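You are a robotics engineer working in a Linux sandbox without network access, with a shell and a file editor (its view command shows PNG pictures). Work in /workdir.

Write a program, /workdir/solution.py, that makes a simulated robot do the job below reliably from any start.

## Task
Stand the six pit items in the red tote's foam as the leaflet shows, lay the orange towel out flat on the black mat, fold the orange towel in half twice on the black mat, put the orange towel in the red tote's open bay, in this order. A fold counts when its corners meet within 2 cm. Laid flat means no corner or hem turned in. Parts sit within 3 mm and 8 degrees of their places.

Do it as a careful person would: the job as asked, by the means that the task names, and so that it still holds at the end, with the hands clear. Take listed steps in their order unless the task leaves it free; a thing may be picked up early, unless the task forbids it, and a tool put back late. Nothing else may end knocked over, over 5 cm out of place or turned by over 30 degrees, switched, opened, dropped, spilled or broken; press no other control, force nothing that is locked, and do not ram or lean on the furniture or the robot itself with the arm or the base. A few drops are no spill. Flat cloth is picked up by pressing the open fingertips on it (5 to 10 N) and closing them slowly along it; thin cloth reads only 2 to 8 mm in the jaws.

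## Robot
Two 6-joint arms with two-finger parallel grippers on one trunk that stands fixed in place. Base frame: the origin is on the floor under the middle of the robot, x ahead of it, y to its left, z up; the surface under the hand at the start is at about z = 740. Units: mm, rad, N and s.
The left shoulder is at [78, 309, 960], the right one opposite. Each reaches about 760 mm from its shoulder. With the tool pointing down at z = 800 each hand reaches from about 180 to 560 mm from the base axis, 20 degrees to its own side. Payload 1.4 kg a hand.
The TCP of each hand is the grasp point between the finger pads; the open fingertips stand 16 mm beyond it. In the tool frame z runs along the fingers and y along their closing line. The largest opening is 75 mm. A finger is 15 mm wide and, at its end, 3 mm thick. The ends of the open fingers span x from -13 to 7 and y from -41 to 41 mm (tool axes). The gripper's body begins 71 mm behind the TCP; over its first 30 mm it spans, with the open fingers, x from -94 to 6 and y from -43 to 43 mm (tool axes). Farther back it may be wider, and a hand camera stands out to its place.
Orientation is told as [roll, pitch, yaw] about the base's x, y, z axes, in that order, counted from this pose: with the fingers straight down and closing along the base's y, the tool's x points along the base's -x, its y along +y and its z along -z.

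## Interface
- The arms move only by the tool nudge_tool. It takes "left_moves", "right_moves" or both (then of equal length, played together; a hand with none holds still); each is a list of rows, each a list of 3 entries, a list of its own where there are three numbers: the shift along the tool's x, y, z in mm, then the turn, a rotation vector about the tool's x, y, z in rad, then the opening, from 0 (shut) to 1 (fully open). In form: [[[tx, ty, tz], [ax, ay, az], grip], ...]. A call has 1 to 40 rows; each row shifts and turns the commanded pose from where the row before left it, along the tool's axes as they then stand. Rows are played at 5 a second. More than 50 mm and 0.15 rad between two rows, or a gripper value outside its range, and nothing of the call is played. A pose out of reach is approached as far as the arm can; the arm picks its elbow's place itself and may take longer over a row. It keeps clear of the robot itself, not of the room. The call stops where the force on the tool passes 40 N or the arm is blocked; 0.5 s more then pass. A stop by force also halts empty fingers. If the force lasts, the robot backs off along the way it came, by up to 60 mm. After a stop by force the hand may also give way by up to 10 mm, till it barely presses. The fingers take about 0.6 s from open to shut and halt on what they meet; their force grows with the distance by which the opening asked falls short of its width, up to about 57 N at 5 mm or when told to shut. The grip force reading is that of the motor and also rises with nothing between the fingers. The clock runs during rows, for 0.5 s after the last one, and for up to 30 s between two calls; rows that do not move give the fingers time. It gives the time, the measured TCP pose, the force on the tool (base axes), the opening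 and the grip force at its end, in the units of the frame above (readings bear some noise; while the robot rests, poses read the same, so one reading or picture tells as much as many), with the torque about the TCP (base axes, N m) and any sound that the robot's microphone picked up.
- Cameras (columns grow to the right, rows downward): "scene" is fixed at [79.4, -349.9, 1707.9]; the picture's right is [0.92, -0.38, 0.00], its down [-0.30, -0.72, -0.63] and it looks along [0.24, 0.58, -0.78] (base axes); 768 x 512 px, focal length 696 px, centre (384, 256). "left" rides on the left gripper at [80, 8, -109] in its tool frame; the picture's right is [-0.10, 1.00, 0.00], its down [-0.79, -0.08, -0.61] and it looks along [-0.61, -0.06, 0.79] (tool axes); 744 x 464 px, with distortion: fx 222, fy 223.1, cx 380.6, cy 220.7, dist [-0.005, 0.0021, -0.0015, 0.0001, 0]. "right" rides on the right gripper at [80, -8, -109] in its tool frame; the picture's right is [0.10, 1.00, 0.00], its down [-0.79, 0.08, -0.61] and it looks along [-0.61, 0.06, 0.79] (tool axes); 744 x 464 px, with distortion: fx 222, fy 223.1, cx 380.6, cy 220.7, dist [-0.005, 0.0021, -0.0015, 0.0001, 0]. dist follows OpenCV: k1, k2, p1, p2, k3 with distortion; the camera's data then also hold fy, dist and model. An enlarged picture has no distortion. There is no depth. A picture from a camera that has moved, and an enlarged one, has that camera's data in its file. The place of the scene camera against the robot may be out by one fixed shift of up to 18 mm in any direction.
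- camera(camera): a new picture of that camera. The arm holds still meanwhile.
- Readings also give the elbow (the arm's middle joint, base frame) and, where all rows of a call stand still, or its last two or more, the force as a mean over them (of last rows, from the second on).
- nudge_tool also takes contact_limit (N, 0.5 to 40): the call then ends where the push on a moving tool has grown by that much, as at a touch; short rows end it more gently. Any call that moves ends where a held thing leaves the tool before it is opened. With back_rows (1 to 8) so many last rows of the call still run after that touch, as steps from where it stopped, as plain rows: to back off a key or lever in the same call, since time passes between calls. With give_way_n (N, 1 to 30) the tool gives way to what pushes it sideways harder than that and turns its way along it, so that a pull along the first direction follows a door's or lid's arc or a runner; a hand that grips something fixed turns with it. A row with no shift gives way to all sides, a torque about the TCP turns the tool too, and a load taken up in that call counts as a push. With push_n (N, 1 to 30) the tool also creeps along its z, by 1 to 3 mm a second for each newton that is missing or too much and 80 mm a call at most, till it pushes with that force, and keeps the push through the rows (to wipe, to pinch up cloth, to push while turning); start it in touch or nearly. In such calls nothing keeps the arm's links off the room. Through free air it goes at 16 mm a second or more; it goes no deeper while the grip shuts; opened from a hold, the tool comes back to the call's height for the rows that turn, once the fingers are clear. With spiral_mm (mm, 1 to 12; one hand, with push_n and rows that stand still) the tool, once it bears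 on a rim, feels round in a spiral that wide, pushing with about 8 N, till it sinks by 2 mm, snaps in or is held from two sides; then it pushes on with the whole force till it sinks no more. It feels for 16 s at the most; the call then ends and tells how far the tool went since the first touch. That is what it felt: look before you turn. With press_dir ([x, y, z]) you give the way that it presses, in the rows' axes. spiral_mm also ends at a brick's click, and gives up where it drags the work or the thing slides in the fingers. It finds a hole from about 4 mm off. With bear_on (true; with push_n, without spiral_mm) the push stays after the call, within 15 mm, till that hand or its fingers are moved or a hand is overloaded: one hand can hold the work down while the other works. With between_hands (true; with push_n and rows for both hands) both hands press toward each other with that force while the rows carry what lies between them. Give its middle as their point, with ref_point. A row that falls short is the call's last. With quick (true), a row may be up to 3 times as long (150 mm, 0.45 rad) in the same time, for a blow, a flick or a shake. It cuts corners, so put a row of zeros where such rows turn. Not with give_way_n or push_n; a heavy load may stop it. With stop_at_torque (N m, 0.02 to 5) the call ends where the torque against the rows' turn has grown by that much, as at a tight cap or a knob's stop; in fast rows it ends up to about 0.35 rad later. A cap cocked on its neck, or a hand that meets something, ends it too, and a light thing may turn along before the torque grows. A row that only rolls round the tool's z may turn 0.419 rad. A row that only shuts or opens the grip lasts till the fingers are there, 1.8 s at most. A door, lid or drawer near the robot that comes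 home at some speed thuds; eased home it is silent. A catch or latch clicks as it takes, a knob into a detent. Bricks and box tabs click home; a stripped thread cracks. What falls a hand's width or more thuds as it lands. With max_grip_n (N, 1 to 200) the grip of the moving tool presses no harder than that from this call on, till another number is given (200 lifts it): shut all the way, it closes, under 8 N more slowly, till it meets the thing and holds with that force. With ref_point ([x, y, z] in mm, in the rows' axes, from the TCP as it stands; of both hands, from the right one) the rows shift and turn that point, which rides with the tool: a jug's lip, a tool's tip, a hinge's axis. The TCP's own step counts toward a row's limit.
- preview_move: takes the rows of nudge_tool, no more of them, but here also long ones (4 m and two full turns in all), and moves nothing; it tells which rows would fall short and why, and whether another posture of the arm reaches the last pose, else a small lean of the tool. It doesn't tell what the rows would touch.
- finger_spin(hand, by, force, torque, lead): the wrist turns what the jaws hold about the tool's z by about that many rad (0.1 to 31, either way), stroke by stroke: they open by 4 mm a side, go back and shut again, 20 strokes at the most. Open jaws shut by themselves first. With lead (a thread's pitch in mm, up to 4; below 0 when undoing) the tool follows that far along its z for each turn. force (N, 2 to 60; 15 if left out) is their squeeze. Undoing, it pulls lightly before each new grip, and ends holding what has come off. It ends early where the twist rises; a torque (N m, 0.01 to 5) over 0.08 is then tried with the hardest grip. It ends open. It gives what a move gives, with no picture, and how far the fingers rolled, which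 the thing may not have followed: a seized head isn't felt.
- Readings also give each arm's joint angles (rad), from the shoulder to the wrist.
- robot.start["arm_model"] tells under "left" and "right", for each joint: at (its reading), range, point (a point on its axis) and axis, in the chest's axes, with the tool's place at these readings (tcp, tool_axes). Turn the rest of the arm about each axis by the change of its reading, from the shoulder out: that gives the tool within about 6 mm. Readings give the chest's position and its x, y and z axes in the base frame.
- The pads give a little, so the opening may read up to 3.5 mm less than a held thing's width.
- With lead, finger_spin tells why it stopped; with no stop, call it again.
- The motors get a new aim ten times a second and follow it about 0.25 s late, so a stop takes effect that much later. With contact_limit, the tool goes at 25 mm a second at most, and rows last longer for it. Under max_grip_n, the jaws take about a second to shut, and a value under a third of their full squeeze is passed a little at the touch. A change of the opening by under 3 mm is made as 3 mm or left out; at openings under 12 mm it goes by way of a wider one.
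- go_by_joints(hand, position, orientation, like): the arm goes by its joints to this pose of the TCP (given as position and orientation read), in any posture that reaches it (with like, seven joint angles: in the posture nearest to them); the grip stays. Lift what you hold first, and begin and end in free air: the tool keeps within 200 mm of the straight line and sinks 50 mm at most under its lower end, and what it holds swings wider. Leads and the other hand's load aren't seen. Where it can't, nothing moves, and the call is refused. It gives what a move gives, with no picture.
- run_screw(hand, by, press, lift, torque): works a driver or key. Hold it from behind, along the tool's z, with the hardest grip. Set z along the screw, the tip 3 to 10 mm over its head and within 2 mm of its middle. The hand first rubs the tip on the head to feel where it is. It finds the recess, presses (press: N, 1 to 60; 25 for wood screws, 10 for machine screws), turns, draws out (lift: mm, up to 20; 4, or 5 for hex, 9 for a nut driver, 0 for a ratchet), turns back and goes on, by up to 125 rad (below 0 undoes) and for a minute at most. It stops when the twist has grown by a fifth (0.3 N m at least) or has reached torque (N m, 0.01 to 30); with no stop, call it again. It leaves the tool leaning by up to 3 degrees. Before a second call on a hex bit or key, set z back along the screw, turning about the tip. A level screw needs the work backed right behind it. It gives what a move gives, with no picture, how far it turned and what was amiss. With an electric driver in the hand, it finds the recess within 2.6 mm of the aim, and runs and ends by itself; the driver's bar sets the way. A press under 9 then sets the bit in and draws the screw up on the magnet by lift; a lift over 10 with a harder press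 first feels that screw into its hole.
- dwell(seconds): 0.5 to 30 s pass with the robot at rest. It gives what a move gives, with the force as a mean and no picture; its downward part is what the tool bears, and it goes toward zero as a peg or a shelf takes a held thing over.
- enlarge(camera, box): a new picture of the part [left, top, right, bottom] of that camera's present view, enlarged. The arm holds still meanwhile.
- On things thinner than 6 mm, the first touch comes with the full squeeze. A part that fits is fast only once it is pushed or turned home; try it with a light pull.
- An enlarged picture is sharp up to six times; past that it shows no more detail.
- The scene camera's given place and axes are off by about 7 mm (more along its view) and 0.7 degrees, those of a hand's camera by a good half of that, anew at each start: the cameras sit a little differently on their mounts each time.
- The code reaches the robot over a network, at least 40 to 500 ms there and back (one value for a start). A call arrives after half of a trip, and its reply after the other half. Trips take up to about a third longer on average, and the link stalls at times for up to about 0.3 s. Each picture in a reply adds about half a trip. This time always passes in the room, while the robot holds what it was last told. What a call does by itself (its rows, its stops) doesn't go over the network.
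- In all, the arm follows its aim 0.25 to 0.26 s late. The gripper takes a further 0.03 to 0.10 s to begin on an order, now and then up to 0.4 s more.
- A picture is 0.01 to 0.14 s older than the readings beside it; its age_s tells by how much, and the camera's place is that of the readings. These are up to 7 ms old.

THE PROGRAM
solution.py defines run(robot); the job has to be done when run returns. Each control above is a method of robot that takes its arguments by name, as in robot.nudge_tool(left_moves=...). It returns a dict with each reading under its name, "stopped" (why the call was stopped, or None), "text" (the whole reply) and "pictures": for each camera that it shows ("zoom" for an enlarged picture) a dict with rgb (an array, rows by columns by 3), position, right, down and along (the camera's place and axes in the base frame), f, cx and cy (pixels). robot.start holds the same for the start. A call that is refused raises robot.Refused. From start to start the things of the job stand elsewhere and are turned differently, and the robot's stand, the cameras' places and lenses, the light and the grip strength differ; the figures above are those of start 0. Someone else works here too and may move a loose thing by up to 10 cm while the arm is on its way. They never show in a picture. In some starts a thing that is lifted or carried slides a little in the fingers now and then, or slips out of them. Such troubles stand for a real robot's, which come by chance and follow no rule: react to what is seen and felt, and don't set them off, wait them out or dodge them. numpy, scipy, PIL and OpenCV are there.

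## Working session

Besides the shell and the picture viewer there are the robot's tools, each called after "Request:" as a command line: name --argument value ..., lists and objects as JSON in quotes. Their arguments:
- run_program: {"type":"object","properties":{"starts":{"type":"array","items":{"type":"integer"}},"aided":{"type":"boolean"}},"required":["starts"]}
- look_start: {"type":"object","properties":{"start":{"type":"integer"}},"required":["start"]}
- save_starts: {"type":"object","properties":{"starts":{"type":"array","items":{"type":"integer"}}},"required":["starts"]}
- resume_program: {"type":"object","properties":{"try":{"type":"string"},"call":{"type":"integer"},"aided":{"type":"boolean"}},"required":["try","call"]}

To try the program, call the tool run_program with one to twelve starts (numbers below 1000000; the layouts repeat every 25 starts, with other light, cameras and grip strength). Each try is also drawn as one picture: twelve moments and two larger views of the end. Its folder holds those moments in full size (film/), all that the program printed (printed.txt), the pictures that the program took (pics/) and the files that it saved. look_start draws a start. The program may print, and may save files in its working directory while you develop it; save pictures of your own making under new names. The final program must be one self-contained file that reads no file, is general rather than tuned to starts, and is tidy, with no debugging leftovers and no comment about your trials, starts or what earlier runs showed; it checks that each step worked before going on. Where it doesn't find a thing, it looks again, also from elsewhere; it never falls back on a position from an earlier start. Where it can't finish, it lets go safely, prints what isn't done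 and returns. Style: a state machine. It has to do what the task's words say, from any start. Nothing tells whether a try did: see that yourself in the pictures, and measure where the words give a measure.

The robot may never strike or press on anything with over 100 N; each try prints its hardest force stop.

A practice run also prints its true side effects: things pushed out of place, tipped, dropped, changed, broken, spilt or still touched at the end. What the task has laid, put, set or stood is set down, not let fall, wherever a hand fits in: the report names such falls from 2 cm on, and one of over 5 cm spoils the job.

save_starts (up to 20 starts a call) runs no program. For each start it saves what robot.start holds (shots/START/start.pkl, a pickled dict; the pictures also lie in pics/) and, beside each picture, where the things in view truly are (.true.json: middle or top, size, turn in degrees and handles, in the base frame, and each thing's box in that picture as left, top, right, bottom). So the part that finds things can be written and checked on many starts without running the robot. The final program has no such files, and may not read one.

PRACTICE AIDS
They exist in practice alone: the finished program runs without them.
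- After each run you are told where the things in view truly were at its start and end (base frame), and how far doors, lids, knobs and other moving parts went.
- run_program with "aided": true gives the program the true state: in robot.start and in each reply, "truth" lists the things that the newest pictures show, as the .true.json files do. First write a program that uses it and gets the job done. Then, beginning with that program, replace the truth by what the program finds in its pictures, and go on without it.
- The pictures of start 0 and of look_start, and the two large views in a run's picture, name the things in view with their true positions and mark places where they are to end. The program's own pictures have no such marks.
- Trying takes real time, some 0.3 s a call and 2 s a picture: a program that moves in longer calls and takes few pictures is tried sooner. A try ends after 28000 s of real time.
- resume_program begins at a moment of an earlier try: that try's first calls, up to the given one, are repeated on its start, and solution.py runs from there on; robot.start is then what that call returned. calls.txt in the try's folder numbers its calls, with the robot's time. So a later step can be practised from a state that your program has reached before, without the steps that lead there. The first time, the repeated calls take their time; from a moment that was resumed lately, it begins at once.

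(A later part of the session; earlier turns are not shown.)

```bash
cd /workdir; cat src/50_towel.py src/90_main.py
```

```text
# ---------------------------------------------------------------- laying the towel flat

HEM = 30.0
DEPTHS = {SHORT_SIDE: LONG_SIDE, LONG_SIDE: SHORT_SIDE, DIAGONAL: 270.0}      # how far the towel extends from such a line
TRAIL = ((-60, 470), (220, 200), (370, 25))      # steps along a line on the table, and their heights
SEARCH_PLACES = ((0, 0), (0, -300), (0, 220), (-150, 0))
FOR_PINCHING = np.array([(-155, -230), (165, 260)])      # lower and upper bounds of a part of the table
FOR_CLOTH = np.array([(-220, -250), (210, 300)])
FOR_BULK = np.array([(-45, -120), (90, 160)])


def astray(places, bounds):
    return (length(places[..., :2] - np.clip(places[..., :2], *bounds)) / 12) ** 2


@dataclass
class Edge:
    """A line on the table, or many: its middle, and the heading across it that leads away from the robot."""
    middle: np.ndarray
    away: float

    @classmethod
    def grid(cls, xs, ys, degrees):
        x, y, away = choices(xs, ys, np.radians(degrees))
        return cls(np.column_stack([x, y]), away)

    def __getitem__(self, index):
        return Edge(self.middle[index], self.away[index])

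    @property
    def along(self):
        """Heading from the right hand's end to the left one's."""
        return self.away + np.pi / 2

    def mark(self, hand, span, ahead=0.0, z=0.0):
        beside = SIDE[hand] * span / 2 * bearing(self.along)
        return at_height(self.middle + beside + np.asarray(ahead)[..., None] * bearing(self.away), z)

    def marks(self, span, *steps):
        """Each hand's marks for steps given as distance beyond the line, and height."""
        return {hand: np.array([self.mark(hand, span, *step) for step in steps]) for hand in HANDS}


class Spreader:
    """States that lay the towel flat. However it is held, a corner hangs lowest, and that lies free once the towel is
    drawn over the mat. So round by round the hands get from the heap to one corner, to two, and to those of an edge.
    Taken by the free corners of an edge, the towel is laid out toward the robot."""

    def __init__(self, rig, cloth, then):
        self.rig, self.cloth, self.then = rig, cloth, then
        self.edge = self.width = self.spread = self.corners = self.held = None
        self.kept, self.let_go = {}, []
        self.rounds = self.repeats = self.misses = 0
        self.chance = np.random.default_rng(0)
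        self.turned_back = self.done = False

    def burden(self, ways):
        """How hard it is for the hands to go these ways, and how near the hem hangs to other things at their start."""
        ends = [way[0] for way in ways.values()]
        room = self.rig.distance(at_height(np.linspace(ends[0], ends[-1], 9), 45.0), ("table", "towel", "rim", "foam")).min(0)
        return sum(self.cloth.strain(hand, way).max(0) for hand, way in ways.items()) + (np.maximum(28 - room, 0) / 15) ** 2

    def begin(self):
        """Chooses which edge of the flat towel faces the robot, and where."""
        plans = []
        for away, width, depth in ((0, LONG_SIDE, SHORT_SIDE), (90, SHORT_SIDE, LONG_SIDE)):
            lines = Edge.grid(np.arange(-40.0, 11, 5), np.arange(-40.0, 41, 5), [away])
            edges = Edge(lines.middle - (depth / 2 + 15) * bearing(lines.away), lines.away)
            costs = (self.burden(edges.marks(width - 2 * HEM, (depth + 35, depth), (HEM, 15))) + depth / 200
                     + sum((off_mat(ends).max(0) / 8) ** 2 for ends in edges.marks(width, (0, 0), (depth, 0)).values())
                     + length(lines.middle) / 30)
            for hand in HANDS:
                fold_pinch = lines.middle + [-125, 170 * SIDE[hand]]
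                costs += np.maximum(length(fold_pinch - self.rig.root(hand)[:2]) - 545, 0) / 15
            plans.append((costs.min(), edges[costs.argmin()], width))
        _, self.edge, self.width = min(plans, key=lambda plan: plan[0])
        return self.inspect

    def inspect(self):
        self.misses += 1
        self.spread = self.cloth.survey(np.array(SEARCH_PLACES[(self.misses - 1) % len(SEARCH_PLACES)]))
        self.misses = 0
        slack = min(2 * self.repeats, 5)
        self.done = not self.kept and self.spread.is_neat(0, slack) and off_mat(self.spread.rim).max() < 15 + slack
        if self.done or self.rounds >= 100:
            return self.then if self.done else None
        self.rounds += 1
        return self.choose

    def choose(self):
        """Two corners if they are worth it, or else one to hang the towel from."""
        rig, spread = self.rig, self.spread
        grasps = self.grasps([self.recognised(corner) for corner in spread.handles()
                              if all(length(corner.place - kept.place) > 70 for kept in self.kept.values())])
        grasps += [(0.0, hand, corner, rig.joints(hand)) for hand, corner in self.kept.items()]
        grasps = grasps or self.grasps([Corner(place, heading(spread.rim.mean(0) - place), 2.3, 15.0, 9.0)
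                                        for place in spread.rim[::60]])
        if not grasps:
            raise StepFailed("no hand reaches the towel")
        _, hand, corner, _ = min(grasps, key=lambda grasp: grasp[0] + self.trail_strain(grasp[1]) + self.risk(grasp[2])
                                 + 2 * self.was_held(grasp[2]))
        progress = 5 * spread.share - 2.5 * self.repeats * (spread.share < 0.9)
        plans = [(3 + progress + self.risk(corner), self.trail, {hand: corner})]
        for (cost, hand, left, q), (more, other, right, other_q) in itertools.product(grasps, repeat=2):
            line = left.place - right.place
            if (hand, other) == HANDS and length(line) > 70 and unit(line) @ self.cloth.leftward()[:2] > -0.35:
                plans.append((cost + more + self.pair_cost(left, right) + 0.03 * max(50 - rig.arms_apart(hand, q, other_q), 0),
                              self.take_pair, {hand: left, other: right}))
        _, state, self.corners = min(plans, key=lambda plan: plan[0])
        return state

    def grasps(self, corners):
        """The cost, hand, corner and posture of each pinch that can be made."""
        pinches = [(*self.cloth.pinch_pose(hand, corner), hand, corner) for hand in HANDS for corner in corners]
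        return [(cost / 2 + 8 * self.cloth.over_tote(corner), hand, corner, self.rig.solve(hand, goal @ FROM_TIPS)[0])
                for goal, cost, hand, corner in pinches if cost < NEVER]

    def risk(self, corner):
        return 3 * min(corner.doubt, 1) + 0.1 * corner.doubt + self.chance.uniform(0, 0.3 + self.rounds / 20)

    def was_held(self, corner):
        return any(length(corner.place - each.place) < 45 for each in self.let_go)

    def recognised(self, corner):
        """A corner that has just been let go is hardly more in doubt than when it was taken."""
        doubts = [each.doubt for each in self.let_go if length(corner.place - each.place) < 35]
        return replace(corner, doubt=min([corner.doubt, *doubts]))

    def extents(self, left, right):
        """How far the towel lies beyond the line through two corners, and how far on the robot's side of it."""
        beyond = (self.spread.rim - left.place) @ axes(heading(right.place - left.place))[1]
        return beyond.max(), -beyond.min()

    def pair_cost(self, left, right):
        """How unlike the wanted edge two corners are. It is a free hem, and shares one corner with any other line."""
        beyond, before = self.extents(left, right)
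        again = self.was_held(left) + self.was_held(right)
        misfit = abs(length(left.place - right.place) - self.width + 15)
        if self.held == self.width:
            history = (0, 1.5, 1.5 * self.turned_back + 0.7 * self.repeats)[again] + 2 * (before > beyond)
        else:
            history = (3 * (bool(self.held) and misfit > 40), 0, 4)[again]
        covered = np.interp(self.spread.hem_share(left, right), (0.77, 0.97), (2.8, 0))
        return self.risk(left) + self.risk(right) + history + max(covered, min(misfit / 60, 2)) + misfit / 600

    def free_hands(self):
        """Lets go of a kept corner that is not among the chosen ones."""
        for hand, corner in self.kept.items():
            if self.corners.get(hand) is not corner:
                self.cloth.release(hand)
        self.kept = {}

    def sure_hands(self):
        """The hands that have one of the towel's own corners, and only one layer of it."""
        for hand, corner in self.corners.items():
            self.corners[hand] = replace(corner, doubt=max(corner.doubt, (self.rig.width(hand) - TWO_LAYERS) / 1.5))
        return [hand for hand, corner in self.corners.items() if corner.doubt < 1]

    def trail_strain(self, hand):
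        return self.cloth.strain(hand, np.array([0, 60, TRAIL[0][1]]))

    def unfold(self, corner, layers):
        """Pinches the uppermost of a folded towel's corners."""
        hand = min(HANDS, key=lambda hand: self.cloth.pinch_pose(hand, corner)[1] + self.trail_strain(hand))
        self.rig.rest(OTHER[hand])
        self.cloth.pinch(hand, corner, below=layers - 1)
        self.corners, self.done = {hand: replace(corner, doubt=0.25)}, False
        return self.trail

    def trail(self):
        """Hangs the towel from a corner and draws it out to its length, with an end in the reach of each hand."""
        (hand, corner), = self.corners.items()
        self.held, self.repeats = None, 0
        self.free_hands()
        self.rig.rest(OTHER[hand])
        if not self.rig.holds(hand):
            self.cloth.pinch(hand, corner)
        lines = Edge.grid(np.arange(-100.0, 121, 20), np.arange(-180.0, 201, 20), np.arange(0, 360, 12))
        way = lines.marks(0, *TRAIL)[hand]
        tail, bulk, head = lines.marks(0, (-10, 0), (150, 0), (390, 0))[hand]
        sequels = [(3.0, (), {each: tail, OTHER[each]: head}) for each in HANDS]
        sequels += [(0.0, (hand,), {hand: way[-1], OTHER[hand]: tail}) for hand in self.sure_hands()]
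        costs = astray(bulk, FOR_BULK) + astray(1.2 * tail, FOR_PINCHING) + astray(1.1 * head, FOR_PINCHING)
        return self.lay_best(self.plans({hand: way}, costs, sequels))

    def take_pair(self):
        """Pinched cloth stays face up, so the held hem lands flat only with the towel on the side where it lay."""
        left, right = self.corners.values()
        self.free_hands()
        self.cloth.pinch_edge(self.corners)
        span = self.cloth.stretch()
        held = min(DEPTHS, key=lambda line: abs(line - 2.5 * HEM - span))
        self.held, self.repeats = held, (self.repeats + 1) * (held == self.held)
        beyond, before = self.extents(left, right)
        free = before < 35 or before < beyond and self.spread.hem_share(left, right) > 0.9
        clean = (held == self.width and free and max(left.doubt, right.doubt) < 1.5
                 and min(length(left.place - right.place), span + HEM) > self.width - 70)
        self.turned_back = not clean and beyond > before
        return self.lay_out if clean else self.draw_out

    def draw_out(self):
        """Lays the towel down away from the robot, so that the corners that hang lowest come to lie in reach. An edge
        of which a corner is to be kept rather goes toward the robot, if that keeps it from being turned back."""
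        sure = self.sure_hands()
        if self.turned_back and sure and self.held not in (self.width, DIAGONAL):
            return self.lay_best(self.drawings(sure, 1, 5.0) + self.drawings(sure, -1))
        return self.lay_best(self.drawings(sure, 1))

    def drawings(self, sure, onward, cost=0.0):
        span, wanted = self.cloth.span() - 10, self.held == self.width
        drawn = DEPTHS[self.held] - 25 - 45 * (self.turned_back or not wanted) + 25 * (len(sure) < 2)
        cut = max(drawn - 255, 0) * (onward < 0)
        steps = np.array([(-60, drawn + 65), (0.4 * drawn, 0.55 * drawn), (drawn - cut, 25 + 0.6 * cut)]) * [onward, 1]
        lines = Edge.grid(onward * np.arange(-180.0, 61, 15), onward * np.arange(-225.0, 151, 15), np.arange(-45, 121, 15))
        ways, diagonal = lines.marks(span, *steps), self.held == DIAGONAL
        hem = {hand: lines.mark(hand, 170 if diagonal else span + 70) for hand in HANDS}
        turn = wrap(lines.along - heading(self.cloth.leftward()))
        costs = cost + length(lines.mark("left", 0, drawn / 2 * onward)) / 200 + (turn / 1.2) ** 4
        costs += sum(astray(ways[hand][-1], FOR_PINCHING) + astray(lines.mark(hand, 330 if diagonal else span + 70), FOR_CLOTH)
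                     for hand in HANDS)
        sequels = [(4 * self.corners[hand].doubt, (hand,), {hand: ways[hand][-1], OTHER[hand]: hem[hand]})
                   for hand in sure if not wanted]
        return self.plans(ways, costs, sequels or [(0.0, (), hem)])

    def plans(self, ways, costs, sequels):
        """The better ones of many ways, each with its cost and the hands that keep hold after it. A sequel has a cost,
        those hands, and where both hands will have their next corners."""
        cloth, costs, plans = self.cloth, costs + self.burden(ways), []
        for cost, keepers, places in sequels:
            crossed = np.maximum(-0.1 - unit(places["left"] - places["right"]) @ cloth.leftward(), 0)
            totals = costs + cost + 12 * crossed + sum(cloth.strain(hand, place) + astray(place, FOR_PINCHING)
                                                       for hand, place in places.items())
            for line in totals.argsort()[:60]:
                chosen = {hand: way[:, line] for hand, way in ways.items()}
                jostle = cloth.jostle(chosen).max() + cloth.jostle({hand: place[line] for hand, place in places.items()})
                plans.append((totals[line] + jostle, chosen, keepers))
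        return plans

    def lay_best(self, plans):
        return self.lay_down(*min(plans, key=lambda plan: plan[0])[1:])

    def lay_out(self):
        """The far hem has to land beyond its place: cloth that is pushed rolls under. Strained arms sag."""
        span, depth = self.cloth.span() - 5, DEPTHS[self.width]
        sag = min(8 * self.burden(self.edge.marks(span, (depth + 35, depth))), 10)
        steps = (depth + 35, depth - 15 + sag), (depth - 100, depth - 145), (HEM - 10, 22)
        return self.lay_down(self.edge.marks(span, *steps))

    def lay_down(self, ways, keepers=()):
        """Lays the towel along the ways and lets go, but for a corner that is needed again."""
        cloth = self.cloth
        cloth.lay(ways, BRISK)
        laid = {hand: replace(corner, place=cloth.tips(hand)[:2] + cloth.flap(hand), doubt=corner.doubt + 0.25)
                for hand, corner in self.corners.items()}
        self.let_go, self.kept = list(laid.values()), {hand: laid[hand] for hand in keepers}
        if len(keepers) < len(ways):
            cloth.release(*set(ways) - set(keepers))
        return self.inspect

    def recover(self):
        """Goes on with a corner that is still held up; else lowers what the hands hold onto the middle of the mat."""
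        rig, cloth = self.rig, self.cloth
        had_pair, self.held, self.kept, self.let_go = self.held, None, {}, []
        rig.blocks.pop("towel", None)
        holders = [hand for hand in HANDS if rig.holds(hand)]
        with suppress(StepFailed):
            for hand in set(HANDS) - set(holders):
                rig.let_go(hand)
                rig.rest(hand)
        with suppress(StepFailed):
            for hand in holders:
                cloth.take_hold(hand, rig.tool(hand) @ inverse(FROM_TIPS))
            top = max((cloth.tips(hand)[2] for hand in holders), default=0)
            if top > 70 and had_pair and len(holders) == 1 and self.trail_strain(*holders) < 1:
                self.corners = {hand: Corner(cloth.tips(hand)[:2], 0.0, doubt=0.25) for hand in holders}
                return self.trail
            if top > 70:
                beside = cloth.leftward() * min(cloth.span() / 2, 110)
                cloth.sweep({hand: at_height(SIDE[hand] * beside, np.array([top, 45])) for hand in holders})
        for hand in HANDS:
            rig.let_go(hand)
        return self.inspect
# ---------------------------------------------------------------- the state machine

class Settler:
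    """States that find the mat and the tote and calibrate the hands' cameras."""

    def __init__(self, rig):
        self.rig = rig
        self.done = False

    def undone(self):
        return [] if self.done else ["find the mat and the tote"]

    def begin(self):
        rig = self.rig
        if not rig.calibrate([rig.snapshot(camera) for camera in ("scene",) + HANDS]):
            raise StepFailed("no picture shows the mat and the tote")
        return self.look_at_fingers

    def look_at_fingers(self):
        rig = self.rig
        for hand in HANDS:
            tips = np.vstack([finger_points(rig.width(hand), side)[:24] for side in (1, -1)])
            rig.calibration.see_fingers(rig.look(hand, carry(rig.tool(hand), tips)), rig.width(hand))
        self.done = True
        return None

    def recover(self):
        """Raises the hands a little, for another view."""
        rig = self.rig
        rig.play({hand: between(rig.aim[hand], shifted(rig.aim[hand], 40 * UP), 20) for hand in HANDS})
        return self.begin


def run_states(machine, patience):
    """Steps through a machine's states; after a failed step it goes on with the machine's recovery. A picture that
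    shows too little may also make a computation fail."""
    state = machine.begin
    while state is not None and patience > 0:
        try:
            state = state()
        except (StepFailed, ValueError, LookupError, cv2.error) as failure:
            print(f"Setback: {failure}.")
            state, patience = machine.recover, patience - 1


def free_hands(rig):
    for hand in HANDS if rig.calibration is not None else ():
        try:
            rig.let_go(hand)
        except StepFailed as failure:
            print(f"Setback: {failure}.")


def run(robot):
    rig = Rig(robot)
    machines = [(Settler(rig), 4), (Packer(rig), 30), (Folder(rig), 40)]
    for machine, patience in machines:
        run_states(machine, patience)
        if machine.undone():
            free_hands(rig)
            break
    undone = [step for machine, _ in machines for step in machine.undone()]
    print("Not done: " + "; ".join(undone) + "." if undone else "The pit kit is packed.")
```

```bash
cd /workdir; cat src/30_rig.py
```

```text
# ---------------------------------------------------------------- moving and looking

NEVER = 1e3
NO_LAYER = 0.8


@dataclass
class Block:
    """An upright obstacle: the pose of its foot, its radius or half sides, and its height."""
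    frame: np.ndarray
    half: tuple
    height: float
    hollow: bool = False

    @property
    def top(self):
        return self.frame[2, 3] + self.height

    def across(self, points):
        """Level distance from the obstacle's side."""
        local = (points - self.frame[:3, 3]) @ self.frame[:3, :2]
        if len(self.half) == 1:
            return length(local) - self.half[0]
        across = corner_distance(abs(local[..., 0]) - self.half[0], abs(local[..., 1]) - self.half[1])
        return abs(across + 1.5) - 1.5 if self.hollow else across

    def corners(self, spacing=10):
        foot = outline(self.half, spacing)[0]
        return carry(self.frame, np.vstack([at_height(foot, 0.0), at_height(foot, self.height)]))


@dataclass
class Heap:
    """An upright obstacle over a convex outline that runs anticlockwise."""
    foot: np.ndarray
    top: float

    def across(self, points):
        outward = unit(np.roll(self.foot, -1, 0) - self.foot)[:, ::-1] * [1, -1]
        return (points[..., :2] @ outward.T - np.sum(self.foot * outward, 1)).max(-1)

    def corners(self):
        return np.vstack([at_height(self.foot, 0.0), at_height(self.foot, self.top / 2)])


def corner_distance(a, b):
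    """Signed distance from a right-angled corner, given those from its two sides."""
    return np.hypot(np.maximum(a, 0), np.maximum(b, 0)) + np.minimum(np.maximum(a, b), 0)


def room_distance(points):
    """Distance to what stands round the mat: sill, window, leaflet, and the next table's things."""
    x, y, z = np.moveaxis(points, -1, 0)
    sill = np.maximum(320 - y, z - 140)
    window = 385 - y
    leaflet = np.maximum(np.maximum(0.9 * (172 + 0.45 * z - x), y - 40), z - 270)
    next_table = np.maximum(y + 565, z - 80)
    return np.minimum(np.minimum(sill, window), np.minimum(leaflet, next_table))


def between(a, b, speed, turn_speed=0.12):
    """Poses on the straight way from a to b, one for each row."""
    twist = twist_between(a, b)
    count = int(np.ceil(max(length(twist[3:]) / speed, length(twist[:3]) / turn_speed, 1)))
    return [twisted(a, twist * (i + 1) / count) for i in range(count)]


class Rig:
    """The robot, moved and read in the world frame."""

    def __init__(self, robot):
        self.robot = robot
        self.readings = dict(robot.start)
        self.aim = {hand: self.read(hand) for hand in HANDS}
        self.opening = {hand: min(self.width(hand), FULL_OPENING) for hand in HANDS}
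        self.calibration = None
        self.blocks = {}
        self.filled = set()
        self.load = dict.fromkeys(HANDS)
        self.pressed = set()
        self.lenses = {}

    def call(self, control, **arguments):
        try:
            reply = getattr(self.robot, control)(**arguments)
        except self.robot.Refused as refusal:
            raise StepFailed(f"{control} was refused: {refusal}") from refusal
        self.readings.update(reply)
        return reply

    def read(self, hand):
        turn = Rotation.from_euler("xyz", self.readings[hand + "_orientation"]).as_matrix()
        return pose(self.readings[hand + "_position"], turn @ TOOL_DOWN)

    def joints(self, hand):
        return np.delete(self.readings[hand + "_joint angles"], 2)

    def width(self, hand):
        return self.readings[hand + "_gripper_width"]

    def tool(self, hand):
        return self.calibration.true_pose(hand, self.read(hand), self.joints(hand))

    def root(self, hand):
        return carry(self.calibration.base, arm_root(hand)[None])[0]

    def solve(self, hand, tools):
        return solve_joints(hand, inverse(self.calibration.base) @ tools)

    def hand_points(self, hand, opening=None):
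        """Tool-frame points and radii of the hand as it is, with its load, or of the bare hand at an opening."""
        points, radii = hand_balls(self.width(hand) if opening is None else opening)
        if self.load[hand] is None or opening is not None:
            return points, radii
        return np.vstack([points, self.load[hand]]), np.r_[radii, np.zeros(len(self.load[hand]))]

    def body(self, hand, q, opening=None):
        """World points and radii of the whole arm and of what it holds."""
        arm, arm_radii = arm_balls(hand, q)
        points, radii = self.hand_points(hand, opening)
        points = np.concatenate([carry(link_frames(hand, q)[6], points), arm], -2)
        return carry(self.calibration.base, points), np.r_[radii, arm_radii]

    def bulk(self, hand, q):
        """A few large balls round the arm, for keeping the two arms apart."""
        arm, radii = arm_balls(hand, q)
        balls = np.vstack([HAND_BALLS, [(-5, 0, -5, 25), (-25, 35, -55, 40), (-25, -35, -55, 40), (-60, 0, -85, 55)]])
        frames = link_frames(hand, q)
        joints = [carry(frames[0], -np.outer((0, 60), UP)), carry(frames[1], UPPER_ARM * UP[None])]
        points = np.concatenate([carry(frames[6], balls[:, :3]), *joints, arm], -2)
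        return carry(self.calibration.base, points), np.r_[balls[:, 3], 65, 65, 80, radii]

    def arms_apart(self, hand, q, other_q):
        (a, a_radii), (b, b_radii) = self.bulk(hand, q), self.bulk(OTHER[hand], other_q)
        return (length(a[..., :, None, :] - b[..., None, :, :]) - a_radii[:, None] - b_radii).min((-1, -2))

    def crowding(self, hand, q):
        """What it costs to come near the other arm while that holds something and cannot make way."""
        return 0.1 * np.maximum(60 - self.arms_apart(hand, q, self.joints(OTHER[hand])), 0) * self.holds(OTHER[hand])

    def pocket(self, item):
        return self.calibration.tote @ flat_pose(*item.middle, 0, POCKET_FLOOR)

    def obstacles(self):
        base, tote = self.calibration.base, self.calibration.tote
        return {"trunk": Block(base @ pose([45, 0, 790]), (132, 442), 67),
                "mast": Block(base @ pose([-30, 0, 850]), (60,), 1000),
                "rim": Block(tote, tuple(TOTE_HALF), RIM_TOP, hollow=True),
                "foam": Block(tote @ flat_pose(*FOAM_MIDDLE, 0), tuple(FOAM_HALF), FOAM_TOP), **self.blocks}

    def distance(self, points, spare=()):
        """Distance from points to the nearest obstacle that is not spared."""
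        nearest = room_distance(points)
        if "table" not in spare:
            nearest = np.minimum(nearest, points[..., 2])
        for name, block in self.obstacles().items():
            if name not in spare:
                nearest = np.minimum(nearest, corner_distance(block.across(points), points[..., 2] - block.top))
        return nearest

    def pose_costs(self, hand, tools, opening, spare=()):
        """How awkward each tool pose is for working on the table; NEVER or more where it cannot be taken."""
        costs = np.full(tools.shape[:-2], NEVER)
        lean = np.arccos(np.clip(-tools[..., 2, 2], -1, 1))
        index = np.nonzero(lean < 1.0)
        q, margin = self.solve(hand, tools[index])
        margin = np.minimum(margin, self.solve(hand, shifted(tools[index], 50 * UP))[1] + 0.1)
        index, q, margin = tuple(axis[margin > 0.05] for axis in index), q[margin > 0.05], margin[margin > 0.05]
        points, radii = self.body(hand, q, opening)
        floor = (self.distance(points, (*spare, *self.blocks)) - radii).min(-1)
        room = (self.distance(points, (*spare, "table", "foam", "rim", "towel")) - radii).min(-1)
        costs[index] = (lean[index] ** 2 + 6 * np.maximum(0.25 - margin, 0) + 0.1 * abs(q[:, 5])
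                        + 0.02 * np.maximum(7 - room, 0) ** 2 + NEVER * ((floor < 0) | (room < -5)))
        if "towel" in self.blocks and "towel" not in spare:
            costs[index] += 0.03 * np.maximum(-(self.distance(points, spare) - radii).min(-1), 0)
        return costs

    def clearance(self, hand, q, spare=(), opening=None):
        points, radii = self.body(hand, q, opening)
        return (self.distance(points, spare) - radii).min(-1)

    def play(self, aims, openings=None, **options):
        """Plays base-frame aims row by row; tells why the robot stopped, or None."""
        count, reached, strayed = max(len(way) for way in aims.values()), dict(self.aim), set()
        for first in range(0, count, 40):
            moves = {}
            for hand, way in aims.items():
                rows = moves[hand + "_moves"] = []
                widths = np.broadcast_to((openings or {}).get(hand, self.opening[hand]), count)
                for i in range(first, min(first + 40, count)):
                    goal = way[min(i, len(way) - 1)]
                    step = inverse(reached[hand]) @ goal
                    reached[hand], self.opening[hand] = goal, float(np.clip(widths[i], 0, FULL_OPENING))
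                    rows.append([step[:3, 3].tolist(), to_rotvec(step[:3, :3]).tolist(),
                                 self.opening[hand] / FULL_OPENING])
            reply = self.call("nudge_tool", **moves, **options)
            for hand in aims:
                if reply["stopped"] or f"{hand} hand out of reach" in reply["text"] or "push_n" in options:
                    strayed.add(hand)
                self.aim[hand] = self.read(hand) if hand in strayed else reached[hand]
            self.pressed |= strayed
            if reply["stopped"]:
                return reply["stopped"]
        return None

    def hang_free(self, hand):
        """Once a hand that pressed on something or strayed is in free air again, its aim is where it is."""
        if self.joints(hand)[2] < ELBOW_STRAIGHT:
            self.bend_elbow(hand)
        behind = twist_between(self.aim[hand], self.read(hand))
        if hand in self.pressed or length(behind[3:]) > 28 or length(behind[:3]) > 0.1:
            self.aim[hand] = self.read(hand)
            self.pressed.discard(hand)

    def bend_elbow(self, hand):
        """An elbow that has gone past straight has to come back by its joints."""
        q = self.joints(hand)
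        q = np.clip(q + (0.6 - q[2]) * np.array([0, -0.6, 1, -0.4, 0, 0]), JOINT_LOW + 0.05, JOINT_HIGH - 0.05)
        tool = link_frames(hand, q)[6]
        with suppress(StepFailed):
            self.call("go_by_joints", hand=hand, position=tool[:3, 3].tolist(), like=np.insert(q, 2, 0).tolist(),
                      orientation=Rotation.from_matrix(tool[:3, :3] @ TOOL_DOWN).as_euler("xyz").tolist())
        self.pressed.add(hand)

    def move(self, hand, goal, speed=30, opening=None, **options):
        """Takes one hand straight to a world pose, at so many mm a row."""
        way = between(self.aim[hand], self.calibration.reading_for(hand, goal), speed)
        return self.play({hand: way}, None if opening is None else {hand: opening}, **options)

    def shift(self, hand, by, speed=20, **options):
        """Shifts the hand's aim by a world vector."""
        goal = shifted(self.aim[hand], np.asarray(by) @ self.calibration.base[:3, :3])
        return self.play({hand: between(self.aim[hand], goal, speed)}, **options)

    def lower(self, hand, goal, limit=12):
        """Takes a hand down to a world pose, keeping its present lag; tells whether it met something. The joints'
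        friction may stop it too, so it goes on more gently for as long as it gets ahead."""
        left = np.inf
        for force in [limit] + [limit / 2] * 7:
            miss = twist_between(self.read(hand), self.calibration.reading_for(hand, goal))
            if length(miss[3:]) > left - 4:
                break
            left = length(miss[3:])
            if not self.play({hand: between(self.aim[hand], twisted(self.aim[hand], miss), 5)}, contact_limit=force):
                return False
        return True

    def lift(self, hand, by, speed=12):
        """Raises a hand until it truly has risen, however deep its aim lay."""
        top = self.tool(hand)[2, 3] + by
        for _ in range(5):
            self.shift(hand, (top - self.tool(hand)[2, 3]) * UP, speed)
            if self.tool(hand)[2, 3] > top - by / 3:
                break
        self.hang_free(hand)

    def settle(self, hand, goal, within=0.6, tries=5):
        """Works the soft, sticky joints up to a nearby pose."""
        for _ in range(tries):
            miss = twist_between(self.read(hand), self.calibration.reading_for(hand, goal))
            if length(miss[3:] * [1, 1, 0.6]) < within and length(miss[:3]) < 0.02:
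                return
            aim = twisted(self.aim[hand], miss * np.repeat([0.5, 0.9], 3))
            self.play({hand: between(self.aim[hand], aim, 10) + [aim]})

    def grip(self, hand, opening, rows=1, **options):
        widths = np.linspace(min(self.width(hand), FULL_OPENING), opening, rows + 1)[1:]
        return self.play({hand: [self.aim[hand]] * rows}, {hand: widths}, **options)

    def holds(self, hand):
        return self.load[hand] is not None and self.width(hand) > NO_LAYER

    def let_go(self, hand):
        """Sets down what the hand holds, opens the fingers, wide for cloth, and, if the hand is low, raises it."""
        if self.holds(hand):
            self.lower(hand, shifted(self.tool(hand), -self.tool(hand)[2, 3] * UP), limit=9)
        self.load[hand] = None
        if self.opening[hand] < 1:
            self.grip(hand, self.width(hand) + (16 if self.width(hand) > 10 else 50), rows=3)
        height = self.tool(hand)[2, 3]
        if height < 95:
            self.lift(hand, 115 - height, speed=20)

    def route(self, hand, goal_q, spare=()):
        """Postures on a clear way through the joints' space."""
        start, other_q = self.joints(hand), self.joints(OTHER[hand])
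        share = np.linspace(0, 1, 25)[:, None]
        straight = start + share * (goal_q - start)
        rng = np.random.default_rng(0)

        def room(q):
            return np.min([self.clearance(hand, q, spare), self.arms_apart(hand, q, other_q),
                           shoulder_gap(hand, link_frames(hand, q)[6])], 0)

        ends = room(np.array([start, goal_q]))
        need = np.minimum(25, np.minimum(ends[0] - 1 + 120 * share[:, 0], ends[1] - 1 + 120 * share[::-1, 0]))
        bow, shape = np.zeros((2, 6)), np.sin(np.pi * share * [1, 2])
        for size, count in ((0, 1), (0.2, 60), (0.3, 80), (0.3, 80), (0.2, 80)):
            bows = bow + size * rng.normal(size=(count, 2, 6)) * [[1], [0.4]] * [0.5, 1, 1, 1, 0.5, 0.3]
            bows[0] = bow
            ways = np.clip(straight + shape @ bows, np.minimum(JOINT_LOW + 0.02, straight),
                           np.maximum(JOINT_HIGH - 0.02, straight))
            lack = np.maximum(need - room(ways), 0)
            best = np.argmin(lack.sum(1) + 3 * length(bows.reshape(count, -1)))
            bow = bows[best]
            if lack[best].max() < 1:
                return ways[best]
        if (room(ways[best]) < np.minimum(need, 8)).any():
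            raise StepFailed(f"the {hand} arm has no clear way")
        return ways[best]

    def travel(self, hand, goal, opening=None, spare=(), speed=45):
        """Takes one hand through free air to a world pose."""
        self.hang_free(hand)
        goal_q, margin = solve_joints(hand, self.calibration.reading_for(hand, goal))
        if margin < -0.25:
            raise StepFailed(f"the {hand} arm does not reach")
        way = self.route(hand, np.clip(goal_q, JOINT_LOW + 0.01, JOINT_HIGH - 0.01), spare)
        self.pass_through({hand: link_frames(hand, way[1:])[6]}, speed, opening)

    def glide(self, hand, goal, gap=15, speed=15):
        """Carries a load level and low, round or over what is in the way, so that it cannot fall far."""
        self.hang_free(hand)
        start, share = self.tool(hand), np.linspace(0, 1, 40)[:, None]
        turn = goal[:3, :3] @ start[:3, :3].T
        yaw = np.arctan2(turn[1, 0] - turn[0, 1], turn[0, 0] + turn[1, 1])
        tilts = from_rotvec(share * to_rotvec(turn_about(2, -yaw) @ turn)) @ start[:3, :3]
        turns = turn_about(2, share.T * [[yaw], [yaw - np.copysign(2 * np.pi, yaw)]]) @ tilts
        bows = np.random.default_rng(0).normal(size=(60, 2, 2)) * np.linspace(0, 90, 60)[:, None, None] * [[1], [0.5]]
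        places = start[:3, 3] + share * (goal - start)[:3, 3] + at_height(np.sin(np.pi * share * [1, 2]) @ bows, 0.0)
        tools = pose(places[:, None], turns).reshape(-1, len(share), 4, 4)
        points, radii = self.hand_points(hand)
        points = carry(tools, points)
        ground = np.zeros(points.shape[:-1])
        for block in self.obstacles().values():
            beside = block.across(points) - radii
            neared = (beside < np.maximum(beside[:, [0, -1]].min(1, keepdims=True) - 2, 3)).any(1, keepdims=True)
            ground = np.maximum(ground, (block.top + 5) * (neared & (beside < 22)))
        lift = maximum_filter1d(np.maximum(ground + radii + gap - points[..., 2], 0).max(-1), 3)
        tools[..., 2, 3] += lift
        q, margin = self.solve(hand, tools)
        room = np.minimum((room_distance(points + lift[..., None, None] * UP) - radii).min(-1),
                          self.arms_apart(hand, q, self.joints(OTHER[hand])))
        bad = (margin < np.minimum(0.15, margin[:, [0, -1]].min(1, keepdims=True) - 0.01).clip(0.02))
        bad |= (room < min(gap, room[:, [0, -1]].min() - 1))
        cost = np.sum(length(np.diff(tools[..., :3, 3], axis=1)) * (20 + lift[:, 1:]), 1) + 1e7 * bad.any(1)
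        if cost.min() >= 1e7:
            return self.travel(hand, shifted(goal, 25 * UP), speed=speed)
        self.pass_through({hand: [self.calibration.reading_for(hand, tool) for tool in tools[cost.argmin()]]}, speed)

    def pass_through(self, marks, speed, opening=None, slack=35):
        """Plays equally long chains of base-frame aims, one for each hand, at an even pace."""
        marks = {hand: [self.aim[hand], *way] for hand, way in marks.items()}
        steps = {hand: np.array([twist_between(a, b) for a, b in zip(way, way[1:])]) for hand, way in marks.items()}
        quick = bool(speed >= 50)
        pace = np.max([np.maximum(length(way[:, 3:]) / speed, length(way[:, :3]) / (0.4 if quick else 0.135))
                       for way in steps.values()], 0)
        time = np.r_[0, np.cumsum(pace + 1e-6)]
        rows = np.interp(np.linspace(0, time[-1], int(np.ceil(time[-1])) + 1)[1:-1], time, np.arange(len(time)))
        aims = {hand: [twisted(way[int(row)], steps[hand][int(row)] * (row % 1)) for row in rows] + way[-1:] * 2
                for hand, way in marks.items()}
        stopped = self.play(aims, None if opening is None else dict.fromkeys(marks, opening), quick=quick)
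        for hand, way in marks.items():
            if stopped or length(self.read(hand)[:3, 3] - way[-1][:3, 3]) > slack:
                raise StepFailed(f"the {hand} arm fell short ({stopped or 'out of reach'})")

    def rest_pose(self, hand):
        """A raised pose near the arm's own shoulder that is clear of the room and of the work."""
        swings = np.radians(np.arange(-50, 80, 10))
        q = np.tile([0, -0.55, 2.15, 1.2, np.pi / 2, 0], (len(swings), 1))
        q[:, 0] = -swings
        merit = np.minimum(self.clearance(hand, q), 50) - 10 * abs(swings - 0.45)
        return self.calibration.true_pose(hand, link_frames(hand, q[merit.argmax()])[6], q[merit.argmax()])

    def rest(self, hand):
        goal = self.rest_pose(hand)
        if length(goal[:3, 3] - self.tool(hand)[:3, 3]) > 60:
            self.travel(hand, goal)

    def calibrate(self, pictures):
        """Starts the calibration from pictures of the present moment; tells whether they show the station."""
        mat = find_mat(pictures)
        if mat is None:
            return False

        def agreement(order):
            self.calibration = Calibration(mat, pictures[0].stated[:3, 2])
            for picture in order:
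                if picture.camera != "scene":
                    self.calibration.see_fingers(picture, self.width(picture.camera))
                self.register(picture)
            return sum(picture.merit for picture in order)

        merit = agreement(max((pictures[i:] + pictures[:i] for i in range(len(pictures))), key=agreement))
        self.calibration.settled = True
        return merit > 60

    def register(self, picture):
        """Finds the picture's true pose, with the robot's own parts masked out."""
        hand = picture.camera
        picture.hidden[:] = 0
        arm = () if hand == "scene" else (self.read(hand), self.joints(hand))
        picture.frame, _ = self.calibration.camera_frame(picture, *(arm or (None, None)))
        for other in HANDS:
            tool = self.tool(other)
            parts = [finger_points(self.width(other), side) for side in (1, -1)] + [BODY_CORNERS]
            if other == hand:
                parts = [piece for finger in parts[:2] for piece in (finger[:24], finger[18:])] + parts[2:]
                parts.append(np.array(list(itertools.product((-14, -44), (-32, 32), (-100, -175))), float))
            else:
                picture.hide_balls(*self.body(other, self.joints(other)))
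            for points in parts:
                if other == hand or picture.depth(carry(tool, points)).min() > 30:
                    picture.hide_hull(carry(tool, points), 1.0 if other == hand else 6)
        trunk = self.obstacles()["trunk"].corners(spacing=20)
        if (picture.depth(trunk) > 20).any():
            picture.hide_hull(trunk[picture.depth(trunk) > 20], 0)
        by_robot = picture.hidden.copy()
        loads = [carry(self.tool(other), load) for other, load in self.load.items() if load is not None]
        for points in loads + [block.corners() for name, block in self.blocks.items() if name != "towel"]:
            if len(points) and picture.depth(points).min() > 20:
                picture.hide_hull(points, 2)
        picture.covered = cv2.dilate(picture.hidden, np.ones((9, 9)))
        picture.orange = towel_pixels(picture)
        picture.hidden[cv2.dilate(cv2.erode(picture.orange, np.ones((5, 5))), np.ones((9, 9))) > 0.5] = 255
        self.calibration.see_station(picture, *arm, filled=self.filled)
        self.blocks.update({name: block_of(ITEMS[name], self.pocket(ITEMS[name])) for name in self.filled})
        picture.hidden = by_robot
        add_bleached(picture)
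        return picture

    def snapshot(self, camera):
        self.lenses[camera] = self.call("camera", camera=camera)["pictures"][camera]
        return Picture(self.lenses[camera], camera)

    def look(self, camera, around=None, margin=15):
        """A registered picture; enlarged round the given world points, if any."""
        if around is None or camera == "scene":
            lens = self.register(self.snapshot(camera))
            if around is None:
                return lens
        else:
            lens = Picture(self.lenses[camera], camera)
            lens.frame, _ = self.calibration.camera_frame(lens, self.read(camera), self.joints(camera))
        pixels = np.clip(lens.project(around), 0, lens.size)
        low, high = pixels.min(0) - margin, pixels.max(0) + margin
        size = lens.size * np.clip(((high - low) / lens.size).max(), 1 / 5.5, 0.97)
        corner = np.clip((low + high - size) / 2, 0, lens.size - size)
        reply = self.call("enlarge", camera=camera, box=np.r_[corner, corner + size].astype(int).tolist())
        return self.register(Picture(reply["pictures"]["zoom"], camera))

    def viewpoint(self, hand, target, distance, steep=1.0, gaze=0.3):
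        """A clear tool pose whose camera sees the target, ahead of the fingertips, from high above."""
        azimuth, lean, roll, far, ahead = (grid.ravel() for grid in np.meshgrid(
            heading(target - self.root(hand)) + np.radians([-30, -15, 0, 15, 30]), np.radians(np.arange(-18, 80, 8)),
            [0.0], distance * np.array([0.85, 1, 1.2, 1.5]), np.radians([12, 18, 24, 30])))
        turn = tool_turn(azimuth, lean, roll)
        sight = np.column_stack([-np.sin(ahead), 0 * ahead, np.cos(ahead)]) * far[:, None]
        tools = pose(target - np.einsum("nij,nj->ni", turn, sight + camera_mount(hand)[:3, 3]), turn)
        q, margin = self.solve(hand, tools)
        cost = (steep * abs(lean + ahead) + abs(np.log(far / distance)) + 1.5 * abs(ahead - gaze)
                + 0.2 * abs(q[:, 5]) + 20 * np.maximum(0.1 - margin, 0)
                + 0.1 * np.maximum(35 - self.clearance(hand, q), 0) + self.crowding(hand, q))
        return tools[cost.argmin()]

    def nearest_hand(self, place):
        return min(HANDS, key=lambda hand: length(self.root(hand) - place))

    def lookouts(self):
        """Hands and the places that they look at in a search, nearest to where a hand is first."""
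        targets = at_height(np.array([(0, -110), (-10, -390), (0, 130), (-130, -230), (130, -230)]), 0.0)
        pairs = [(hand, target) for hand in HANDS for target in targets if length(self.root(hand) - target) < 800]
        return sorted(pairs, key=lambda pair: length(self.tool(pair[0])[:3, 3] - pair[1]))

    def make_way(self, hand, goal):
        """Rests the other arm if it is free and near this hand's way to the goal."""
        way = np.linspace(self.joints(hand), self.solve(hand, goal)[0], 8)
        if not self.holds(OTHER[hand]) and self.arms_apart(hand, way, self.joints(OTHER[hand])).min() < 70:
            self.rest(OTHER[hand])

    def go(self, hand, goal, **options):
        self.make_way(hand, goal)
        self.travel(hand, goal, **options)
```

```bash
cd /workdir/dev; cat t_top.py; cat t_body.py; cat ed.py; cat ttrace.py full.py; cat ../src/00_head.py
```

```text
from rounds import *
from scipy.ndimage import gaussian_gradient_magnitude as ggm
STEP=0.5; N=np.arange(-25,85,STEP); PATCH=np.stack(np.meshgrid(N,N,indexing='ij'),-1)
def top_corner(p,place,inward,z,thr=4.,half=37,ln=42,sig=1.4,tol=6):
    places=place+PATCH@axes(inward-np.pi/4); px=p.project(at_height(places,z))
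    sh=np.log(p.sample(p.rgb,px)+8); sl=length(np.stack([ggm(sh[...,i],sig) for i in range(3)],-1))
    org=p.sample(p.orange,px)>.5; shown=p.within(px)&(org|(p.sample(p.covered,px)==0))
    e=np.float32(shown&((sl>thr*np.median(sl[org&shown]))|~org))
    W=PATCH[50:50+int(ln/STEP),50:50+int(ln/STEP)]; wedge=np.float32((length(W)<ln)&(abs(heading(W)-np.pi/4)<np.radians(half)))
    cost=cv2.filter2D(e,-1,wedge,anchor=(0,0),borderType=cv2.BORDER_CONSTANT)*STEP**2*tol/6+PATCH.sum(-1)
    i=np.unravel_index(cost.argmin(),cost.shape)
    return places[i]-2.5*bearing(inward),e,px,shown,i
if __name__=='__main__':
  ims=[]
  for c in pickle.load(open('top.pkl','rb')):
    if c['k'] not in sys.argv[1:]: continue
    ps=[loadpic(x) for x in c['fs']]; right=c['k'] in('end','f1R'); inward=c['to']-(np.pi/4 if right else 3*np.pi/4); A=axes(inward-np.pi/4); C=c['C']
    place=(C[:,:2]@A.T).min(0)@A; z=6.*c['layers']-1
    p=max(ps,key=lambda p:p.shows(p.project(at_height(place+PATCH[30:120:9,30:120:9]@A,z))).mean()+1e-3*ps.index(p))
    try: q,e,px,shown,i=top_corner(p,place,inward,z)
    except Exception as x: print(x); continue
    im=np.ascontiguousarray(np.uint8(p.sample(p.rgb,px))[...,::-1]); im[~shown]=60; im[(e>0)&(p.sample(p.orange,px)>.5),0]=230
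    for j,t in enumerate(C):
        cam=p.frame[:3,3]; t2=cam+(t+[0,0,2]-cam)*(z-cam[2])/(t[2]+2-cam[2]); cv2.circle(im,np.int32((((t2[:2]-place)@A.T)+25)/STEP)[::-1].tolist(),3,(0,255,0) if j==len(C)-1 else (255,255,255),1)
    cv2.drawMarker(im,np.int32((((q-place)@A.T)+25)/STEP)[::-1].tolist(),(0,0,255),0,9); cv2.putText(im,c['tag'],(3,14),0,0.5,(0,255,255),1); ims.append(im[20:190,20:190]); cv2.putText(ims[-1],c['tag'],(3,14),0,0.45,(0,255,255),1)
  mont(ims[-60:],10,'/tmp/m.png',1.0)
from off import *
import re
for f in sorted(glob.glob('/workdir/runs/08[4-9]*/log.txt')+glob.glob('/workdir/runs/09*/log.txt')):
    n=None
    for l in open(f):
        m=re.match(r'\s*\[(\d+)\] camera',l)
        if m: n=m[1]
        if l.startswith('STATE'): st=l.split()[1]
        if "robot's body" in l and 'hand out of' in l:
            h=re.search(r'(\w+) hand out of reach',l)[1]; rig,p=rig_at(f.split('/')[-2]+'/'+n); T=p.d['tools'][h].copy(); pos=eval(re.search(h[0]+r'x\d+ p(\[.*?\])',l)[1]); o=[]
            if 'x27' in l or 'max_grip' in l:
                T[2,3]=19
                for dz in (8,0,-8,-16):
                    q=rig.solve(h,shifted(T,dz*UP))[0]; P,R=rig.body(h,q,52); b=rig.obstacles()['trunk']; d=corner_distance(b.across(P),P[:,2]-b.top)-R; o.append((int(d.min()),int(d.argmin())))
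                A=rig.calibration.reading_for(h,T); o.append((pressing_aims(h,A,np.array([10.]))[0]-A)[:3,3].round()); o.append(T[:3,0].round(2))
            print(f.split('/')[-2],st,h,pos,re.search(r'short by \S+',l)[0],o)
import glob
class Ed:
    def __init__(s,n): s.f=glob.glob(f'/workdir/src/{n}_*.py')[0] if isinstance(n,int) or n.isdigit() else n; s.s=open(s.f).read()
    def rep(s,a,b):
        assert s.s.count(a)==1,(s.s.count(a),a); s.s=s.s.replace(a,b); return s.save()
    def span(s,a,z,b):
        assert s.s.count(a)==1,(s.s.count(a),a); i=s.s.index(a); j=s.s.index(z,i+1) if z else len(s.s); s.s=s.s[:i]+b+s.s[j:]; return s.save()
    def before(s,a,b): return s.rep(a,b+a)
    def save(s): open(s.f,'w').write(s.s); return s
LIMIT=3300; VERB=0
def tw(tag=''):
    r=wtruth('orange towel')
    if r is None: return
    c,o=r; dbg('TOWEL',tag,c.astype(int).tolist(),o); return c
def film(rig,tag='',cam='scene'):
    if 'orange towel' not in SPY.truth: return
    p=rig.look(cam); return tw(tag)
def _wrapc(cls,n,after=None,before=None):
    f=getattr(cls,n)
    def g(self,*a,**k):
        if before: before(self,*a,**k)
        r=f(self,*a,**k)
        if after: after(self,r,*a,**k)
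        return r
    setattr(cls,n,g)
def _cs(c):
    r=wtruth('orange towel'); return f'({c.place[0]:.0f},{c.place[1]:.0f} {c.doubt:.1f}{"T" if r and length(r[0][:,:2]-c.place).min()<11 else ""})'
_wrapc(Spread,'__init__',lambda s,r,*a,**k:VERB and (dbg('  SPREAD area %.2f open %d'%(s.area/112000,s.open_ended.sum()),*map(_cs,s.corners)),tw()))
_wrapc(ClothHands,'take_hold',before=lambda s,h,T:dbg('  PINCH',h,T[:2,3].round(),'closing',np.degrees(heading(T[:3,1])).round(),'lean',np.degrees(np.arcsin(-T[2,0])).round(),'width',s.rig.width(h),'tips',s.tips(h).round(),'true',*_near(T[:2,3])))
_wrapc(ClothHands,'stretch',lambda s,r,*a,**k:(dbg('  SPAN',r),film(s.rig,'stretched')))
def gap(tag):
    if 'orange towel' not in SPY.truth: return
    c=wtruth('orange towel')[0]; c=c[np.lexsort((c[:,2],(c[:,1]-c[:,1].min())//200))]; g=max(length(a[:2]-b[:2]) for a in c for b in c)
    dbg('   GAP',tag,*([int(g),(c[1:]-c[0]).astype(int).tolist()] if g<150 else ['pairs',(c[1::2]-c[::2]).astype(int).tolist()]),'at',c[0])
_wrapc(ClothHands,'steer',lambda s,r,ways,*a,**k:(VERB or max(length(r[h][:3,3]-s.tips(h)) for h in ways)>25) and dbg('  steered',*[f'{h[0]} {r[h][:3,3].round()} {s.tips(h).round()} bend {np.degrees(length(s.bend[h].ravel())):.0f} w{s.rig.width(h)}' for h in ways]))
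_wrapc(ClothHands,'survey',lambda s,r,*a,**k:(dbg('  BOX %.2f'%(r.area/112000),*[np.round(x) for x in r.box(np.pi/2)[::2]],*map(_cs,r.corners)),tw(),gap('survey') if len(a)>1 else 0))
def _near(p):
    r=wtruth('orange towel')
    return [] if r is None else [(c-at_height(p,0.)).round().astype(int).tolist() for c in r[0] if length(c[:2]-p)<110]
_wrapc(Spread,'corner_like',lambda s,r,c,*a:dbg('  corner' if r is not c else '  UNSEEN corner',r.place.round(),'true-seen',*_near(r.place)))
_wrapc(Spread,'is_neat',lambda s,r,f,*a,**k:k or dbg('  NEAT',f,r,'cut',[int(length(s.rim-c.place).min()) for c in s.box_corners(0.)]))
_wrapc(ClothHands,'lay',lambda s,r,ways,*a:dbg('  LAY',*[f'{h[0]} {w[0].round()} {w[-1].round()} at {s.tips(h).round()}' for h,w in ways.items()]))
def _dg(s,r,ways,*a):
    if len(ways)==2 and s.span()>400:
        for h in HANDS: s.rig.look(h)
        dbg('  DIAGPICS',SPY.n); tw('diag')
_wrapc(ClothHands,'lay',_dg)
def _rs(machine,patience):
    state=machine.begin
    while state is not None and patience>0 and time.time()-SPY.t0<LIMIT:
        it=getattr(machine,'item',None)
        dbg('STATE',state.__name__,it.name if it else '',wtruth(it.name) if it else '','call',SPY.n,'real %.0f'%(time.time()-SPY.t0))
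        try: state=state()
        except Exception as failure:
            isinstance(failure,StepFailed) or dbg(traceback.format_exc())
            print(f"Setback: {failure}."); state,patience=machine.recover,patience-1
run_states=_rs
def _trace(cls):
    for n,f in list(vars(cls).items()):
        if n in('begin','choose','search','hover','pick','carry_over','insert','set_down','release','draw_tote_out','finish','slide_tote_back','recover','put_aside'):
            def g(self,f=f,n=n):
                it=getattr(self,'item',None); dbg('STATE',n,it.name if it else '',wtruth(it.name) if it else ''); return f(self)
            setattr(cls,n,g)
_plan=Packer.plan
def _plan2(self,*a):
    t=time.time(); tr=_plan(self,*a); T=tr.start@tr.grasp; E=tr.end@tr.grasp
    dbg('PLAN',self.item.name,tr.hand,'lean',np.degrees(np.arcsin(-T[2,0])),np.degrees(np.arcsin(-E[2,0])),'w',tr.width,tr.into_pocket,tr.start[:3,3],tr.start[2,:3],'->',tr.end[:3,3],tr.end[2,:3],time.time()-t); return tr
Packer.plan=_plan2
_fi=fit_item
def fit_item(p,it,F,cov):
    G,fit=_fi(p,it,F,cov)
    who=sys._getframe(1).f_code.co_name
    if who not in('find_item','match') or who=='match' and cov[0,0]<0.001: dbg('    ',who,it.name,fit.matched,fit.share,np.degrees(fit.change[:3]),fit.change[3:],'mid',carry(G,np.array([[0,0,it.height/2]]))[0],'tilt',np.degrees(np.arccos(min(1,G[2,2]))),wtruth(it.name))
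    return G,fit
_fd=find_item
def find_item(p,it,tote,tipped=False,expected=None):
    c,F=_fd(p,it,tote,tipped,expected)
    if tipped: dbg('     find',it.name,c,*(() if F is None else (carry(F,np.array([[0,0,it.height/2]]))[0],F[2,:3])),wtruth(it.name))
    return c,F
_run=run
@harness
def run(robot):
    _run(robot)
"""Packs the pit kit: six items into the tote's foam, then the towel, flattened and folded twice.

Lengths are in mm, angles in rad. The world frame lies on the middle of the mat's top: x across the
mat toward the leaflet, y along it away from the tote, z up. The readings of the arms are off by
degrees, so every picture is matched against the mat's red line, the tote and the fingers, and a
Kalman filter learns from this where the hands and cameras truly are.
"""
import itertools
from collections import Counter
from contextlib import suppress
from dataclasses import dataclass, replace

import cv2
import numpy as np
from scipy.ndimage import gaussian_filter1d, maximum_filter1d
from scipy.spatial.transform import Rotation


class StepFailed(Exception):
    """A step did not work; the state machine decides whether to try it again."""
```

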